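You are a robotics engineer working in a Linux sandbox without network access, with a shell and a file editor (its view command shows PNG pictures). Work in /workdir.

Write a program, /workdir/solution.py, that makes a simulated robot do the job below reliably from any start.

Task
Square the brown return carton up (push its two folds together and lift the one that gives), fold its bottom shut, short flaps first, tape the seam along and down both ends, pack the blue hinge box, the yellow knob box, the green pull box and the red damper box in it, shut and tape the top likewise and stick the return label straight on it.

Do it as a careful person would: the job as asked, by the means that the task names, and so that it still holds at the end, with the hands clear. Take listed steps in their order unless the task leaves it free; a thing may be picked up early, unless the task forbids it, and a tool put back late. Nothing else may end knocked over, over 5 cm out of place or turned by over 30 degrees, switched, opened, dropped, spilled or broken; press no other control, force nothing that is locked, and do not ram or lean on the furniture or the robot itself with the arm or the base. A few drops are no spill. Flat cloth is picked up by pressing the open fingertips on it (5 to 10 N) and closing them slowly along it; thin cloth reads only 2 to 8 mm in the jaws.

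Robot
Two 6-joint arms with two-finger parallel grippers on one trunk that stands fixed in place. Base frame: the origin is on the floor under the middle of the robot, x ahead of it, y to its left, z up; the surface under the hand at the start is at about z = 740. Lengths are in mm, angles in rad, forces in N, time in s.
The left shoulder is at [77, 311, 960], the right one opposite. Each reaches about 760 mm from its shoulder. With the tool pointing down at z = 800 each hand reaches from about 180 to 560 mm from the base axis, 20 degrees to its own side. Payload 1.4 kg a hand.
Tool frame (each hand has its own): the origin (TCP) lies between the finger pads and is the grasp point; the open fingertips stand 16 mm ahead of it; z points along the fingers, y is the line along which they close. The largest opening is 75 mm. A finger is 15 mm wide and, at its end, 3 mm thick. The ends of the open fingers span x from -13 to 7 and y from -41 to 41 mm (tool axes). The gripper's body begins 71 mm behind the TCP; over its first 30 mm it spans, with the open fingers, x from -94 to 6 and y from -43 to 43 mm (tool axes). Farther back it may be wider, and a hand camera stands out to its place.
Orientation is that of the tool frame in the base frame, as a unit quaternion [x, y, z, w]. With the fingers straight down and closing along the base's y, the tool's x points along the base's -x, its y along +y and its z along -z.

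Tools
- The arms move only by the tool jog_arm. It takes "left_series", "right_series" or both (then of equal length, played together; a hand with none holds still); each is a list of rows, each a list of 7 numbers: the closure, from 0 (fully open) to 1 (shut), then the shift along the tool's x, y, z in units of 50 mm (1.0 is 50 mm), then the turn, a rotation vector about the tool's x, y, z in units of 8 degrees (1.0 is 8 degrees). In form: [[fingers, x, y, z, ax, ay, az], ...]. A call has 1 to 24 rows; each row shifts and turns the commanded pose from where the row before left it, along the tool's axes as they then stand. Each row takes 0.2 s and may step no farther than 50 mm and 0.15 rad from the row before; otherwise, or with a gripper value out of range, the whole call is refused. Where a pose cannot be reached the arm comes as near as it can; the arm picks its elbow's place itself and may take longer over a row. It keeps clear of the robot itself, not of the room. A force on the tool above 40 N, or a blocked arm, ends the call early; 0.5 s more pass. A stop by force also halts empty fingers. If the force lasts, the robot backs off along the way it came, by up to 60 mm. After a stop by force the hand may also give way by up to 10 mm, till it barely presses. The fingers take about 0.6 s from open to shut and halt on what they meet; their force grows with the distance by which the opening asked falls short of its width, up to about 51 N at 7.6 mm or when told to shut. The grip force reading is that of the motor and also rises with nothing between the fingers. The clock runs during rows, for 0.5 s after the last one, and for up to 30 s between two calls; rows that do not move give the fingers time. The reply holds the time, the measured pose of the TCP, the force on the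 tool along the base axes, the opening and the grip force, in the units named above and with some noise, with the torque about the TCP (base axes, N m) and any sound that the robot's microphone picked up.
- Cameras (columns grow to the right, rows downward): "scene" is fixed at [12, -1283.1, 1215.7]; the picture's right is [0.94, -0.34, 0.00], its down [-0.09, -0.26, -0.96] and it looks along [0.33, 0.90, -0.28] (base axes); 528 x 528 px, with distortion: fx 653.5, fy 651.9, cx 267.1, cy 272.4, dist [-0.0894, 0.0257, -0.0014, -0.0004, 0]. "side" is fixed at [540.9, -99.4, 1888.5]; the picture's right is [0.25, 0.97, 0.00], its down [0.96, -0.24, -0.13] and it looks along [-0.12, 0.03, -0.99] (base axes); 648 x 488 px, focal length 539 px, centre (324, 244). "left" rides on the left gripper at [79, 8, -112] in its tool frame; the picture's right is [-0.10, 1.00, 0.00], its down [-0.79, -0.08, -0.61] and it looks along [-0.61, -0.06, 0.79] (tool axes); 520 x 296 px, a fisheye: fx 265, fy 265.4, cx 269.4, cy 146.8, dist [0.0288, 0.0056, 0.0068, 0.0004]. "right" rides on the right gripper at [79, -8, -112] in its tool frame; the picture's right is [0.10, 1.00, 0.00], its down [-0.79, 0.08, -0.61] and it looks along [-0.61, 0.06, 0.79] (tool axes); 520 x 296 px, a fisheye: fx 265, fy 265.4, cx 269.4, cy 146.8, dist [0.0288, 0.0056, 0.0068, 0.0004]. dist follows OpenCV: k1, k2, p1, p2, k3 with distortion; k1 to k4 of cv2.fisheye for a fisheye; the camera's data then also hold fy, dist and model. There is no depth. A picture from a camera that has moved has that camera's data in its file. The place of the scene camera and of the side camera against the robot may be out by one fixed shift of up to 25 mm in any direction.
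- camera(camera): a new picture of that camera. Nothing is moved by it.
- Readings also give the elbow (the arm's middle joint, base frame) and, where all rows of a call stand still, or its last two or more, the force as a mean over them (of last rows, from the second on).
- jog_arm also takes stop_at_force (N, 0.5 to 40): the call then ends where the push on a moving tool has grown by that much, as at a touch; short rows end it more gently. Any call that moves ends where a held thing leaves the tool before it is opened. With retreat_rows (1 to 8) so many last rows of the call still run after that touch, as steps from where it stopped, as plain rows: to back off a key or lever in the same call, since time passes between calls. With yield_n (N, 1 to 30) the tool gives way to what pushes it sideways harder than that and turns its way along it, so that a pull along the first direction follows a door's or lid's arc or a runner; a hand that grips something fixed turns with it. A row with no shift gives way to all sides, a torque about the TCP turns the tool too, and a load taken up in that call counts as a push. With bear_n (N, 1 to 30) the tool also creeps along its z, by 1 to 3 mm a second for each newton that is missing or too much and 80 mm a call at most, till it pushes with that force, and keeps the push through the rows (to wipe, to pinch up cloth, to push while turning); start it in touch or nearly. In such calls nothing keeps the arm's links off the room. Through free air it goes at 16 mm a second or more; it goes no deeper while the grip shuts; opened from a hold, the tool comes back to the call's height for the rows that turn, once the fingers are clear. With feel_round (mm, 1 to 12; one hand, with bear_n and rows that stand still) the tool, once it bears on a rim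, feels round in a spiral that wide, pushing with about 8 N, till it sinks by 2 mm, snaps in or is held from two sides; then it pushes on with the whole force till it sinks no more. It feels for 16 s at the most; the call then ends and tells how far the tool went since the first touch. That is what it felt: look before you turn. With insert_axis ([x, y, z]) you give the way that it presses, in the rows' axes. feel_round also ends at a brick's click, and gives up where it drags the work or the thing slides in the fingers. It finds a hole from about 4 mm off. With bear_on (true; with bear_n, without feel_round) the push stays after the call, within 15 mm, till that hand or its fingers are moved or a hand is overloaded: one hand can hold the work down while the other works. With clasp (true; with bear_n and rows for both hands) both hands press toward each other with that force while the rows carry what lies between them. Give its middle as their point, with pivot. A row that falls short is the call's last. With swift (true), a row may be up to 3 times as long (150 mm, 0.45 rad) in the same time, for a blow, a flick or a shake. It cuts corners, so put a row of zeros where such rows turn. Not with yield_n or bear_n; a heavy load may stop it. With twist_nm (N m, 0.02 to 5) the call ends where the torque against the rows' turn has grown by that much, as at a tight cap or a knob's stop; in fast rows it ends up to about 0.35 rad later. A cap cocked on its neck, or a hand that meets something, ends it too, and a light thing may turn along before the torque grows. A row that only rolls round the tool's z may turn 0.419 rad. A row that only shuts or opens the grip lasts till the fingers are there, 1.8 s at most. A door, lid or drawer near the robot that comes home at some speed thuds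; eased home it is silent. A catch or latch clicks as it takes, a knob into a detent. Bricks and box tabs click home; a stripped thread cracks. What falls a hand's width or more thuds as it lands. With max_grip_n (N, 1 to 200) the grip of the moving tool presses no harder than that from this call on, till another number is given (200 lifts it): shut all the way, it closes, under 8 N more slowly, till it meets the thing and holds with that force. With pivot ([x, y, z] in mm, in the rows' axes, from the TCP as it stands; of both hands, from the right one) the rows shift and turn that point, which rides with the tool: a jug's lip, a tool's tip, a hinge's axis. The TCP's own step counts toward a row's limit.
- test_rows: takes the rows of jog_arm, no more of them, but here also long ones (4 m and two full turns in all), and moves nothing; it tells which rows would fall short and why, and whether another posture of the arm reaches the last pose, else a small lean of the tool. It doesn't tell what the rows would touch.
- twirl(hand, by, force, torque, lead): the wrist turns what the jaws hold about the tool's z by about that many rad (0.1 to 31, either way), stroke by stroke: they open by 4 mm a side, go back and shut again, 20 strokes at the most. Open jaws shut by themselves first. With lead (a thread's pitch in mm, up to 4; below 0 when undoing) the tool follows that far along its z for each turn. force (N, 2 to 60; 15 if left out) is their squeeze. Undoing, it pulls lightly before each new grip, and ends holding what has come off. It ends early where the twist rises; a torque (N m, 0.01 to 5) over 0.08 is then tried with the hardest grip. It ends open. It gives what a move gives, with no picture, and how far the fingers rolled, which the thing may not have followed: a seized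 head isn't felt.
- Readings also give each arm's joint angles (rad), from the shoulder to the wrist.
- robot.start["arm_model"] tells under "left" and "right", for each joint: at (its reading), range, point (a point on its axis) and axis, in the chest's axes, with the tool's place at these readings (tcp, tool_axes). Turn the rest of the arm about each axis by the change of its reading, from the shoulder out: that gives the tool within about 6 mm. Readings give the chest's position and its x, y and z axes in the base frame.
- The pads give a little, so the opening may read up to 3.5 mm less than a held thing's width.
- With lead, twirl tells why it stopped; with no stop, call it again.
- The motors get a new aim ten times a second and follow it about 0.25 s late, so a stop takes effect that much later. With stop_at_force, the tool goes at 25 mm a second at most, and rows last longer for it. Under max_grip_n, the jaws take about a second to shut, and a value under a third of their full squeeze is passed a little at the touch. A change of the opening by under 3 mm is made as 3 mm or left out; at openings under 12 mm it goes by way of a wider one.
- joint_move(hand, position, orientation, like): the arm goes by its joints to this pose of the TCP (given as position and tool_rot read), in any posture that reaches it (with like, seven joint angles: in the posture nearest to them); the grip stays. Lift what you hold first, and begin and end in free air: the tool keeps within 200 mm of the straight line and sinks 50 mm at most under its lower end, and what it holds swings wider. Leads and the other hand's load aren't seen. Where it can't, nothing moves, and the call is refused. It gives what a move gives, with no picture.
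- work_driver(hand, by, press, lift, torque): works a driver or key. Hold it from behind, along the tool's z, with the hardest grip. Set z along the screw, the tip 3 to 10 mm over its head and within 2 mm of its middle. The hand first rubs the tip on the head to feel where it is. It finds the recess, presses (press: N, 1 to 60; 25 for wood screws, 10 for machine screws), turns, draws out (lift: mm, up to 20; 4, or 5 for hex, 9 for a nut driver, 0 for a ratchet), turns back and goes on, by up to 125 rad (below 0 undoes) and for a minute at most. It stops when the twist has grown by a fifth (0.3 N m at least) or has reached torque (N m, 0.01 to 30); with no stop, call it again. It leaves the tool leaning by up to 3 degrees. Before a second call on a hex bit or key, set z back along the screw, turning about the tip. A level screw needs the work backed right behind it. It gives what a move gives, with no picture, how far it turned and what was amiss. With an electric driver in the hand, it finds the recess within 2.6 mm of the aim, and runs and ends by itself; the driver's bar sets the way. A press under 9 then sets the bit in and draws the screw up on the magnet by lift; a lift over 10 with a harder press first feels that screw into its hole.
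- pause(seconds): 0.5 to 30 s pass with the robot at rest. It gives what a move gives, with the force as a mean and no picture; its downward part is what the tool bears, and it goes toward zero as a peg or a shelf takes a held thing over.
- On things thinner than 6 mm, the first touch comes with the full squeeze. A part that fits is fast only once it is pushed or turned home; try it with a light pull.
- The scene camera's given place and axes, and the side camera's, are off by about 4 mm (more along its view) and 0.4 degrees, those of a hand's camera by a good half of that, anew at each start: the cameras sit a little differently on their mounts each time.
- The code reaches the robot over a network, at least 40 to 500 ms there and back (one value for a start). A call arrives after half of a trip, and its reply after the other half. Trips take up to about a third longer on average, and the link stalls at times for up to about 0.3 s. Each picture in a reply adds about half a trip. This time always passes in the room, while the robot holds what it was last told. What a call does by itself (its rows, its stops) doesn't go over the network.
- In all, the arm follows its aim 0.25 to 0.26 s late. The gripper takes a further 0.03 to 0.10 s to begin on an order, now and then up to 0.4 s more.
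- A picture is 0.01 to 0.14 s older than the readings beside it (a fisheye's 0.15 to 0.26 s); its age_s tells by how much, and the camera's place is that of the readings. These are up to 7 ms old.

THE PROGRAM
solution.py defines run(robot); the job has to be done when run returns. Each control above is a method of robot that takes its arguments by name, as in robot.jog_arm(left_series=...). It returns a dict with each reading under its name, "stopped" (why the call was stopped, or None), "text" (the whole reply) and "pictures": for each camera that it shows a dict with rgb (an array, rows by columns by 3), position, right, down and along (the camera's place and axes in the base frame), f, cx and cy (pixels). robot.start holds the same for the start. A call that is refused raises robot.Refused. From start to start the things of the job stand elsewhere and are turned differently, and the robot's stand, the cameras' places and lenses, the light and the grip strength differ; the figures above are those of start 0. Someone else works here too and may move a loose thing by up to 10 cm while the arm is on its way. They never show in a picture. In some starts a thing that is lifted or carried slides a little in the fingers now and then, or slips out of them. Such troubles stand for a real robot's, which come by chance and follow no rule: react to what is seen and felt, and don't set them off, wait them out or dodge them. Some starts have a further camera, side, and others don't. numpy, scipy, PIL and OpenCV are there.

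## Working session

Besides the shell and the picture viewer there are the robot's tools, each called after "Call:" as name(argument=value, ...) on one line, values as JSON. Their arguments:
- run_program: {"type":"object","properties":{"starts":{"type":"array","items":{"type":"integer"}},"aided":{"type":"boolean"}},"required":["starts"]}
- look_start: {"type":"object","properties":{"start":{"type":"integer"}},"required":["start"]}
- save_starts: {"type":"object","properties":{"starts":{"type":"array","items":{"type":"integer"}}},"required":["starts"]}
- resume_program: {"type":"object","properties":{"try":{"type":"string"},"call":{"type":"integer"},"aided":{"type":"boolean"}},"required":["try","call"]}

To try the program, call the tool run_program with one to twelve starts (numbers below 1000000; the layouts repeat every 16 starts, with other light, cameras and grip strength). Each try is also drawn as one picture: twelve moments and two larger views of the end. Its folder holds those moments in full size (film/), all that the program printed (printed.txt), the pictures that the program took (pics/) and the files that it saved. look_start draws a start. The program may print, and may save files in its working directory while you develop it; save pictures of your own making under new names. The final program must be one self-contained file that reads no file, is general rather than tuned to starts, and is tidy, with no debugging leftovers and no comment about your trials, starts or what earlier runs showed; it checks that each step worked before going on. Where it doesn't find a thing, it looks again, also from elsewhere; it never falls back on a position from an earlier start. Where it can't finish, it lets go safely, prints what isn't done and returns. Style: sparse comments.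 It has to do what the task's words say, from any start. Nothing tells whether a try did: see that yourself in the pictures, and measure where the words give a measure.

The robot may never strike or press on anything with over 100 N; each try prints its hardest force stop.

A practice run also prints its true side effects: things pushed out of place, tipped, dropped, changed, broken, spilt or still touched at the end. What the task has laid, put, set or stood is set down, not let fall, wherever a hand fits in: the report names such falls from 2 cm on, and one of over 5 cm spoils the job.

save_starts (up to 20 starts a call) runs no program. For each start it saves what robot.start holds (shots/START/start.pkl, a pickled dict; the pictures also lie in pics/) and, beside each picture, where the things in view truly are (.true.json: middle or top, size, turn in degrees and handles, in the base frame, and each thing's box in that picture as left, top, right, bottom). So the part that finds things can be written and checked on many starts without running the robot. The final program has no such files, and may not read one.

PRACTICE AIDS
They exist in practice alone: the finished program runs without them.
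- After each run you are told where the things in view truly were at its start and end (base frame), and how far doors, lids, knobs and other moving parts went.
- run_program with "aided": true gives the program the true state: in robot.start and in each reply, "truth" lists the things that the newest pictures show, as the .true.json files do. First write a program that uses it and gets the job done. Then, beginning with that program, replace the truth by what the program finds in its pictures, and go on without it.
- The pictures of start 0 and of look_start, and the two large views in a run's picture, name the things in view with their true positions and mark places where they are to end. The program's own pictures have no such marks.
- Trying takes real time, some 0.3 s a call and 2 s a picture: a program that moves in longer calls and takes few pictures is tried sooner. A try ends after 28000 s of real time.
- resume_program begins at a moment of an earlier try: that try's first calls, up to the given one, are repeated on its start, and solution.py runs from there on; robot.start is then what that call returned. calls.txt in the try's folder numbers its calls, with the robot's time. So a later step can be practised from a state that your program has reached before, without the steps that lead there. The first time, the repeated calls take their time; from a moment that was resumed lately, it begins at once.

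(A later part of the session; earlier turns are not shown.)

```bash
cd /workdir && ls && wc -l src/*
```

```text
__pycache__
aid.py
cal.py
cal2.py
cal3.py
cal4.py
crop.py
dev.py
dry.py
exp_flip2.py
exp_long.py
exp_over.py
exp_square.py
exp_stand.py
exp_tape1.py
exp_tape2.py
flaplib.py
fliplib.py
fr.py
gunlib.py
la
lay.py
lb
lib.py
lib0.py
ll
mk.py
mm
mock.py
ov.py
pics
prog.py
runs
sheet.py
shots
sol_aid.py
solution.py
src
start0
sv.py
t.py
t10.py
t11.py
t12.py
t2.py
t3.py
t4.py
t5.py
t6.py
t7.py
t8.py
t9.py
tr.py
v
  172 src/a_geom.py
  149 src/b_arm.py
  169 src/c_rig.py
  264 src/d_sight.py
   97 src/e_things.py
  202 src/g_eyes.py
  311 src/h_job.py
  147 src/i_tape.py
  147 src/j_pack.py
   22 src/m_work.py
 1680 total
```

```bash
cd /workdir && cat src/a_geom.py src/b_arm.py src/c_rig.py
```

```text
"""Sets up, packs, tapes and labels the return carton. Lengths in mm, angles in degrees unless they are joints."""
import re
from collections import namedtuple
from functools import cached_property
from heapq import heappop, heappush
from itertools import combinations, islice, product

import cv2
import numpy as np
from scipy.sparse import csr_matrix
from scipy.spatial.distance import cdist
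from scipy.spatial.transform import Rotation

X, Y, Z = np.eye(3)
NONE = np.zeros(3)
rad, deg, norm = np.radians, np.degrees, np.linalg.norm


class Trouble(Exception):
    """A step did not go as planned."""


class Miss(Trouble):
    """The hand does not have the thing that it should."""


# ---------------------------------------------------------------- geometry

def vec(*a):
    return np.array(a, float)


def unit(v):
    return v / (norm(v, axis=-1, keepdims=True) + 1e-12)


def sin(a):
    return np.sin(rad(a))


def cos(a):
    return np.cos(rad(a))


def wrap(a, period=360):
    return (a + period / 2) % period - period / 2


def heading(v):
    return deg(np.arctan2(v[1], v[0]))


def spin(v):
    return Rotation.from_rotvec(v).as_matrix()


def turn(axis, angle):
    return spin(axis * rad(angle))


def rotvec(R):
    return Rotation.from_matrix(R).as_rotvec()


def frame(z, x):
    z = unit(z)
    x = unit(x - z * (z @ x))
    return np.c_[x, np.cross(z, x), z]


def down(yaw=0, lean=0, side=0):
    """Fingers down; lean tips them toward yaw, side to the left of it."""
    return turn(Z, yaw) @ turn(X, side) @ turn(Y, -lean) @ np.diag([-1., 1, -1])


class Place(namedtuple('Place', 'p R')):
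    """A frame; calling it turns own coordinates into base coordinates."""

    def __call__(self, *a):
        return self.p + np.asarray(a[0] if len(a) == 1 else a, float) @ self.R.T

    def local(self, points):
        return (points - self.p) @ self.R

    def block(self, low, high):
        low, high = vec(*low), vec(*high)
        return Place(self((low + high) / 2), self.R), (high - low) / 2

    @property
    def yaw(self):
        return heading(self.R[:, 0])


def place(x, y, z, yaw=0):
    return Place(vec(x, y, z), turn(Z, yaw))


def distance(points, block):
    middle, half = block
    d = np.abs(middle.local(points)) - half
    return norm(np.maximum(d, 0), axis=-1) + np.minimum(d.max(-1), 0)


class Aim(namedtuple('Aim', 'point R at force torque', defaults=(NONE, NONE, NONE))):
    """The tool's point `at` is to be at `point` and exert `force` there."""

    @property
    def tcp(self):
        return self.point - self.R @ self.at

    def by(self, shift):
        return self._replace(point=self.point + shift)

    def back(self, way):
        return self.by(-way * self.R[:, 2])

    def push(self, force, torque=NONE):
        return self._replace(force=force, torque=torque)

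    def about(self, at):
        lever = self.R @ (self.at - at)
        return Aim(self.point - lever, self.R, at, self.force, self.torque + np.cross(lever, self.force) / 1000)


def between(a, b, step, swing, n=0):
    a = a.about(b.at)
    r = rotvec(b.R @ a.R.T)
    n = n or int(max(norm(b.point - a.point) / step, deg(norm(r)) / swing, norm(b.force - a.force) / 2) - 1e-6) + 1
    return [Aim(a.point + t * (b.point - a.point), spin(t * r) @ a.R, b.at, a.force + t * (b.force - a.force),
                a.torque + t * (b.torque - a.torque)) for t in np.arange(1, n + 1) / n]


def shortest(nodes, scale, clear):
    """A way from the first node to the second; scale turns their units into checked steps."""
    cost = cdist(nodes * scale, nodes * scale) + 2
    queue, reached = [(0, 0, [0, 0])], set()
    for _ in range(4000):
        if not queue:
            break
        _, length, path = heappop(queue)
        a, b = path[-2:]
        if b in reached or not clear(np.linspace(nodes[a], nodes[b], int(cost[a, b]))).all():
            continue
        if b == 1:
            return nodes[path[1:]]
        reached.add(b)
        for c in set(range(len(nodes))) - reached:
            heappush(queue, (length + cost[b, c] + cost[c, 1], length + cost[b, c], path + [c]))
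    return None


def ramp(*rows, step):
    """Rows filled in so that no column changes by more than its step."""
    rows = vec(*rows)
    return [row for a, b in zip(rows, rows[1:])
            for row in np.linspace(a, b, int(np.max(np.abs(b - a) / step) - 1e-6) + 2)[1:]]


def choose(options, rate, enough, least, what):
    """The first option that is good enough, or else the best."""
    best, mark = None, least
    for option in options:
        value = rate(option)
        if value >= enough:
            return option
        if value > mark:
            best, mark = option, value
    if best is None:
        raise Trouble(f'no room or reach {what}')
    return best


# ---------------------------------------------------------------- the arms

UPPER, FORE, WRIST, CRANK = 264, 252.2, 74.1, rad(13.76)
ROLL_POINT = vec(-44, 0, -166.3)
RANGE = rad(vec([-148, 173], [-88, 118], [2, 175], [-88, 88], [2, 178], [-118, 118]))
STIFFNESS = vec(80, 80, 80, 10, 10, 10)
BACKLASH = rad(vec(.25, .45, .52, .45, .45, .43))
FLEX = rad(vec(0, .04, .04, .33, .6, 0))
TIP = vec(0, 0, 15)
OPENING = 75
FINGER_ENDS = range(9, 15)
TABLE = 740

Chain = namedtuple('Chain', 'p R points axes')


class Arm:
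    def __init__(self, name, reading):
        self.name, self.sign = name, 1 if name == 'left' else -1
        self.base = vec(*reading['chest position']) + vec(60, 300 * self.sign, 0)
        self.lens = vec(79, 8 * self.sign, -112)
        self.closure, self.adrift, self.pull = 0., False, NONE
        self.tune(np.zeros(21))
        self.hold()
        self.read(reading)
        self.rebase()

    def tune(self, faults):
        self.faults = faults
        self.offset, self.mount, self.optics, tilt, shift = np.split(faults, (6, 12, 16, 18))
        self.seat = Place(self.base + shift, spin(np.r_[tilt, 0]))

    def hold(self, weight=0, centre=NONE, balls=()):
        self.weight, self.centre, self.balls = weight, centre, np.reshape(balls, (-1, 4))

    def read(self, reading):
        key = self.name + '_'
        self.told = Place(vec(*reading[key + 'position']), Rotation.from_quat(reading[key + 'tool_rot']).as_matrix())
        self.told_q = vec(*reading[key + 'joint angles'])[[0, 1, 3, 4, 5, 6]]
        if self.name == 'left':
            self.told_q = self.told_q * vec(-1, 1, 1, 1, -1, -1) + vec(0, 0, 0, 0, np.pi, 0)
        self.opening, self.force = reading[key + 'opening'], vec(*reading[key + 'wrist_force'])

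    def rebase(self):
        self.sent, self.aim, self.aim_q, self.play = self.told, Aim(*self.pose), self.q, np.zeros(6)

    def chain(self, q, told=False):
        seat = Place(self.base, np.eye(3)) if told else self.seat
        q, (ahead, left, up) = np.moveaxis(q, -1, 0)[..., None], seat.R.T
        out, across = np.cos(q[0]) * ahead + np.sin(q[0]) * left, np.cos(q[0]) * left - np.sin(q[0]) * ahead
        upper, fore, wrist = (np.sin(a) * out + np.cos(a) * up for a in (q[1], q[1] + q[2] - CRANK, q[1] + q[2] + q[3]))
        points = np.cumsum([seat.p + 0 * out, 20 * out, UPPER * upper, FORE * fore, WRIST * wrist, 0 * out], 0)
        below = np.cross(across, wrist)
        z, flank = np.sin(q[4]) * wrist + np.cos(q[4]) * across, np.sin(q[4]) * across - np.cos(q[4]) * wrist
        R = np.stack([np.cos(q[5]) * below + np.sin(q[5]) * flank, np.cos(q[5]) * flank - np.sin(q[5]) * below, z], -1)
        axes = np.stack([up + 0 * out, across, across, across, below, z], -2)
        return Chain(points[5] - R @ ROLL_POINT, R, np.moveaxis(points, 0, -2), axes)

    def joints(self, aim):
        w = self.seat.local(aim.tcp + aim.R @ ROLL_POINT)
        q0 = np.arctan2(w[1], w[0])
        c, s = np.cos(q0), np.sin(q0)
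        L = vec([c, s, 0], [-s, c, 0], [0, 0, 1]) @ self.seat.R.T @ aim.R
        pitch = np.arctan2(-L[2, 2], L[0, 2])
        out, up = np.hypot(w[0], w[1]) - 20 - WRIST * np.cos(pitch), w[2] + WRIST * np.sin(pitch)
        d = np.hypot(out, up)
        lift, bend = np.arccos(np.clip([(d ** 2 + UPPER ** 2 - FORE ** 2) / (2 * d * UPPER),
                                        (d ** 2 - UPPER ** 2 - FORE ** 2) / (2 * UPPER * FORE)], -1, 1))
        q1, q2 = np.arctan2(out, up) - lift, bend + CRANK
        below = vec(-np.sin(pitch), 0, -np.cos(pitch)) @ L
        return vec(q0, q1, q2, wrap(pitch + np.pi / 2 - q1 - q2, 2 * np.pi), np.arccos(np.clip(L[1, 2], -1, 1)),
                   np.arctan2(-below[1], below[0]))

    def leeway(self, q):
        """Degrees left to a joint's end, a straight elbow or a locked wrist."""
        q = q - self.offset
        limits = RANGE + rad(vec([0, 0], [0, 0], [20, 0], [0, 0], [6, -6], [0, 0]))
        return deg(np.minimum(q - limits[:, 0], limits[:, 1] - q)).min(-1)

    def reach(self, *aims):
        return min(self.leeway(self.joints(a)) for a in aims)

    def levers(self, chain, point):
        return np.cross(chain.axes, point - chain.points)

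    def bearing(self, chain):
        return self.levers(chain, chain.p + chain.R @ self.centre)[:, 2] * self.weight / 1000

    def error(self, q):
        """True joint angles minus the motors' readings."""
        c = self.chain(q)
        links = [((c.points[1] + c.points[2]) / 2, 13.7, 1), ((c.points[2] + c.points[3]) / 2, 9.8, 2),
                 (c.points[4], 4.9, 3), (c.p + c.R @ vec(-45, 0, -100), 8.8, 5)]
        own = sum(self.levers(c, p)[:, 2] * weight * (np.arange(6) <= last) for p, weight, last in links) / 1000
        return self.offset - FLEX * (own + self.bearing(c))

    @property
    def q(self):
        return self.told_q + self.error(self.told_q)

    @property
    def pose(self):
        told, true = self.chain(self.told_q, True), self.chain(self.q)
        return Place(self.told.p + true.p - told.p, true.R @ told.R.T @ self.told.R)

    def command(self, aim):
        """The motors' pose that brings the soft, slack arm to aim."""
        q = self.joints(aim)
        change = q - self.aim_q
        most = np.maximum(1, np.abs(self.play) - np.abs(change) / rad(3))
        self.play = np.clip(self.play + change / rad(.25), -most, most)
        self.aim, self.aim_q = aim, q
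        c = self.chain(q)
        torque = self.levers(c, aim.point) @ aim.force / 1000 + c.axes @ aim.torque + self.bearing(c)
        q = q - self.error(q) + torque / STIFFNESS + BACKLASH * self.play
        return Place(*self.chain(np.clip(q, RANGE[:, 0] + .005, RANGE[:, 1] - .005), True)[:2])

    def compliance(self, point):
        levers = self.levers(self.chain(self.aim_q), point)
        return levers.T @ (levers / STIFFNESS[:, None]) / 1000

    def tipped(self, aim, angle):
        """The aim with the tool tipped away from the shoulder, which spares the wrist."""
        return aim._replace(R=turn(turn(Z, heading(aim.point - self.base)) @ Y, -angle) @ aim.R)

    def gaze(self, target, way, R):
        """The aim that has target that far from the camera, in the free part of its picture."""
        return Aim(target, R, self.lens + way * vec(-.45, -.045 * self.sign, .89))

    def body(self, q, closure=None):
        """Centres and radii of balls that cover the arm and what it holds."""
        gap = OPENING / 2 * (1 - (self.closure if closure is None else closure))
        finger = [(0, 2, 10, 6), (-3, 3, -4, 10), (-10, 4, -24, 15), (-8, 6, -52, 15), (-34, 6, -52, 18)]
        hand = [(x, s * min(gap + y, 44 - r), z, r) for x, y, z, r in finger for s in (-1, 1)]
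        hand += [(x, y, -92, 22) for x in (-15, -44, -73) for y in (-30, 0, 30)]
        hand += [(-44, 0, -128, 38), (-44, 0, -170, 42), (15, 0, -122, 14), (45, 0, -124, 14), (*self.lens - 9 * Z, 22)]
        hand = np.vstack([hand, self.balls])
        c = self.chain(q)
        shoulder, elbow, wrist = (c.points[..., i, :] for i in (1, 2, 3))
        fore = unit(wrist - elbow)
        top = np.cross(fore, c.axes[..., 1, :])
        links = [(shoulder + t * (elbow - shoulder), r) for t, r in ((.4, 36), (.7, 36), (1, 48))]
        links += [(elbow + a * fore + b * top, r) for a, b, r in ((10, 55, 48), (80, 40, 40), (135, 28, 32),
                                                                  (190, 15, 36), (FORE, 0, 42))]
        links += [(c.points[..., 4, :] - a * c.axes[..., 4, :], r) for a, r in ((0, 42), (60, 38))]
        centres = c.p[..., None, :] + hand[:, :3] @ np.swapaxes(c.R, -1, -2)
        return np.concatenate([np.stack([p for p, _ in links], -2), centres], -2), np.r_[[r for _, r in links], hand[:, 3]]


class Rig:
    """Moves the arms in true coordinates, round what is known of the room."""

    def __init__(self, robot):
        self.robot = robot
        self.arms = self.left, self.right = Arm('left', robot.start), Arm('right', robot.start)
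        self.random = np.random.default_rng(0)
        chest = place(*robot.start['chest position'])
        self.room = {'robot': [chest.block((-150, -440, -190), (160, 440, -102)),
                               chest.block((-85, -40, -100), (-5, 40, 700))],
                     'table': [chest.block((160, -900, -400), (1200, 900, TABLE - chest.p[2]))]}

    def other(self, arm):
        return self.right if arm is self.left else self.left

    def call(self, control, **args):
        try:
            reply = getattr(self.robot, control)(**args)
        except self.robot.Refused as refusal:
            raise Trouble(f'{control} was refused: {refusal}')
        if 'left_position' in reply:
            for arm in self.arms:
                arm.read(reply)
        return reply

    def wait(self, seconds):
        self.call('pause', seconds=seconds)

    def play(self, paths, **options):
        """Runs one list of aims for each arm in step with each other."""
        goals = [{arm: arm.command(path[min(i, len(path) - 1)]) for arm, path in paths.items()}
                 for i in range(max(map(len, paths.values())))]
        before = {arm: arm.sent for arm in self.arms}
        while goals:
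            series, owed = {arm.name + '_series': [] for arm in goals[0]}, []
            while goals and len(owed) < 24:
                owed.append(goals)
                steps = {arm: np.r_[arm.sent.local(to.p) / 50, deg(rotvec(arm.sent.R.T @ to.R)) / 8]
                         for arm, to in goals[0].items()}
                n = int(max(max(norm(step[:3]) / .98, norm(step[3:]) / 1.06) for step in steps.values())) + 1
                for arm, step in steps.items():
                    series[arm.name + '_series'].append([arm.closure, *(step / n).tolist()])
                    arm.sent = Place(arm.sent(step[:3] * 50 / n), arm.sent.R @ spin(rad(step[3:] * 8 / n)))
                goals = goals[n == 1:]
            reply = self.call('jog_arm', **series, **options)
            for arm in self.arms:
                if reply['stopped'] or any(k.startswith(arm.name) and 'out of reach' in k for k in reply):
                    arm.sent, arm.adrift = arm.told, True
            if reply['stopped']:
                let_go = re.search(r'row (\d+) \((\w+) hand\): the held thing left', reply['stopped'])
                if let_go and getattr(self, let_go[2]).closure < .9:
                    goals = [{**before, **goal} for goal in owed[int(let_go[1]) - 1]]
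                    continue
                for arm in self.arms:
                    arm.rebase()
                raise (Miss if let_go else Trouble)(reply['stopped'])

    def move(self, paths, step=40, swing=7.5, **options):
        """Straight lines through the aims; several arms reach their aims together."""
        rows = {arm: [] for arm in paths}
        for i in range(max(map(len, paths.values()))):
            legs = {arm: between((rows[arm] or [arm.aim])[-1], path[min(i, len(path) - 1)], step, swing)
                    for arm, path in paths.items()}
            n = max(map(len, legs.values()))
            for arm, leg in legs.items():
                rows[arm] += between((rows[arm] or [arm.aim])[-1], leg[-1], step, swing, n)
        self.play(rows, **options)

    def go(self, arm, *aims, **options):
        self.move({arm: aims}, **options)

    def grip(self, arm, closure, force=200):
        arm.closure = closure
        self.play({arm: [arm.aim]}, max_grip_n=force)

    def miss(self, arm):
        return arm.aim.point - arm.pose(arm.aim.at)

    def settle(self, *arms):
        """Takes up the joints' slack in free air."""
        for _ in range(2):
            off = [arm for arm in arms if norm(self.miss(arm)) > 1.2]
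            for arm in off:
                e = arm.aim_q - arm.q
                more = np.where(e * arm.play > 0, arm.play + e / BACKLASH, np.sign(e) * .8)
                arm.play = np.clip(np.where(np.abs(e) < rad(.08), arm.play, more), -4, 4)
            if off:
                self.play({arm: [arm.aim] for arm in off})

    def follow(self, paths, free=False, gain=.6, most=12):
        """Aim by aim, with a pull that grows against the miss; if free, only across the aim's force."""
        for i in range(max(map(len, paths.values()))):
            aims = {arm: path[min(i, len(path) - 1)] for arm, path in paths.items()}
            across = {arm: np.linalg.svd([aim.force])[2][1:] if free and aim.force.any() else np.eye(3)
                      for arm, aim in aims.items()}
            pull = {arm: axes.T @ axes @ arm.pull for arm, axes in across.items()}
            self.play({arm: [aim.push(aim.force + pull[arm], aim.torque)] for arm, aim in aims.items()})
            for arm, axes in across.items():
                give = axes @ arm.compliance(arm.aim.point) @ axes.T + .3 * np.eye(len(axes))
                force = pull[arm] + gain * axes.T @ np.linalg.solve(give, axes @ self.miss(arm))
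                arm.pull = force * min(1, most / (norm(force) + 1e-9))

    def gaps(self, arm, q, closure=None, skip=(), partner=None):
        """Room left between each ball of the arm and each obstacle; partner lists the other arm's aims."""
        centres, radii = arm.body(q, closure)
        gaps = [distance(centres, block) for name, blocks in self.room.items() if name not in skip for block in blocks]
        shoulder = norm(centres - arm.base, axis=-1) - 65
        shoulder[..., :2] = 1000
        gaps.append(shoulder)
        other = self.other(arm)
        for posture in [other.q] if partner is None else map(other.joints, partner):
            balls, size = other.body(posture)
            gaps.append((cdist(centres.reshape(-1, 3), balls) - size).min(1).reshape(centres.shape[:-1]))
        return np.stack(gaps, -1) - radii[:, None]

    def ease(self, arm, aims, closure=None, skip=(), partner=(), tips=True):
        """Above 0 where all aims are in reach and clear; larger is more comfortable."""
        q = np.array([arm.joints(aim) for aim in aims])
        leeway = arm.leeway(q).min()
        if leeway < 0:
            return leeway - 100
        gaps = self.gaps(arm, q, closure, skip, partner)
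        return min(2 * leeway, (gaps if tips else np.delete(gaps, FINGER_ENDS, 1)).min())

    def route(self, arm, goal, skip):
        ends = np.array([arm.q, goal])
        for margin, count in ((22, 0), (22, 120), (8, 300)):
            need = self.gaps(arm, ends, skip=skip).min(0)
            need = np.minimum(need, np.r_[[margin] * (need.shape[1] - 1), margin + 25]) - 3

            def clear(q):
                return (self.gaps(arm, q, skip=skip) > need).all((-1, -2))

            nodes = [arm.joints(Aim(*arm.chain(q)[:2]).back(back).by(up * Z))
                     for q in ends for back, up in product((0, 50, 110), (0, 60, 140))]
            spread = self.random.choice([.1, .25, .5], (count, 1)) * vec(1, .7, .7, 1.2, 1.2, 1)
            mixed = ends[0] + np.clip(self.random.uniform(-.4, 1.4, (count, 1)), 0, 1) * (goal - ends[0])
            nodes = np.vstack([nodes, mixed + spread * self.random.normal(size=(count, 6))])
            nodes = np.vstack([ends, nodes[(arm.leeway(nodes) > 2) & clear(nodes)]])
            path = shortest(nodes, vec(2, 2, 1.5, 1, 1, .7) / .07, clear)
            if path is not None:
                return path
        raise Trouble(f'the {arm.name} arm finds no free way')

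    def travel(self, arm, aim, closure=None, skip=(), pace=1., tries=3):
        """Through free air to aim, by whatever way is clear."""
        if arm.reach(aim) < -2:
            raise Trouble(f'a place is out of the {arm.name} arm\'s reach')
        if arm.adrift:
            self.call('joint_move', hand=arm.name, position=arm.told.p.tolist(),
                      orientation=Rotation.from_matrix(arm.told.R).as_quat().tolist())
            arm.rebase()
            arm.adrift = False
        arm.closure, arm.pull = arm.closure if closure is None else closure, NONE
        path, rows = self.route(arm, arm.joints(aim), skip), []
        for a, b in zip(path, path[1:]):
            c = arm.chain(np.linspace(a, b, 21))
            rate = max(norm(np.diff(c.p, axis=0), axis=1).max() / 46,
                       norm(np.diff(c.R, axis=0), axis=(1, 2)).max() / .195, np.abs(b - a).max() / 5)
            c = arm.chain(np.linspace(a, b, int(20 * rate / pace) + 2))
            rows += [Aim(p, R) for p, R in zip(c.p, c.R)][0 if rows else 1:]
        try:
            self.play({arm: rows[:-1] + [aim]})
        except Trouble as trouble:
            if isinstance(trouble, Miss) or tries == 1 or norm(arm.force) > 15:
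                raise
            self.travel(arm, aim, closure, skip, pace / 2, tries - 1)
```

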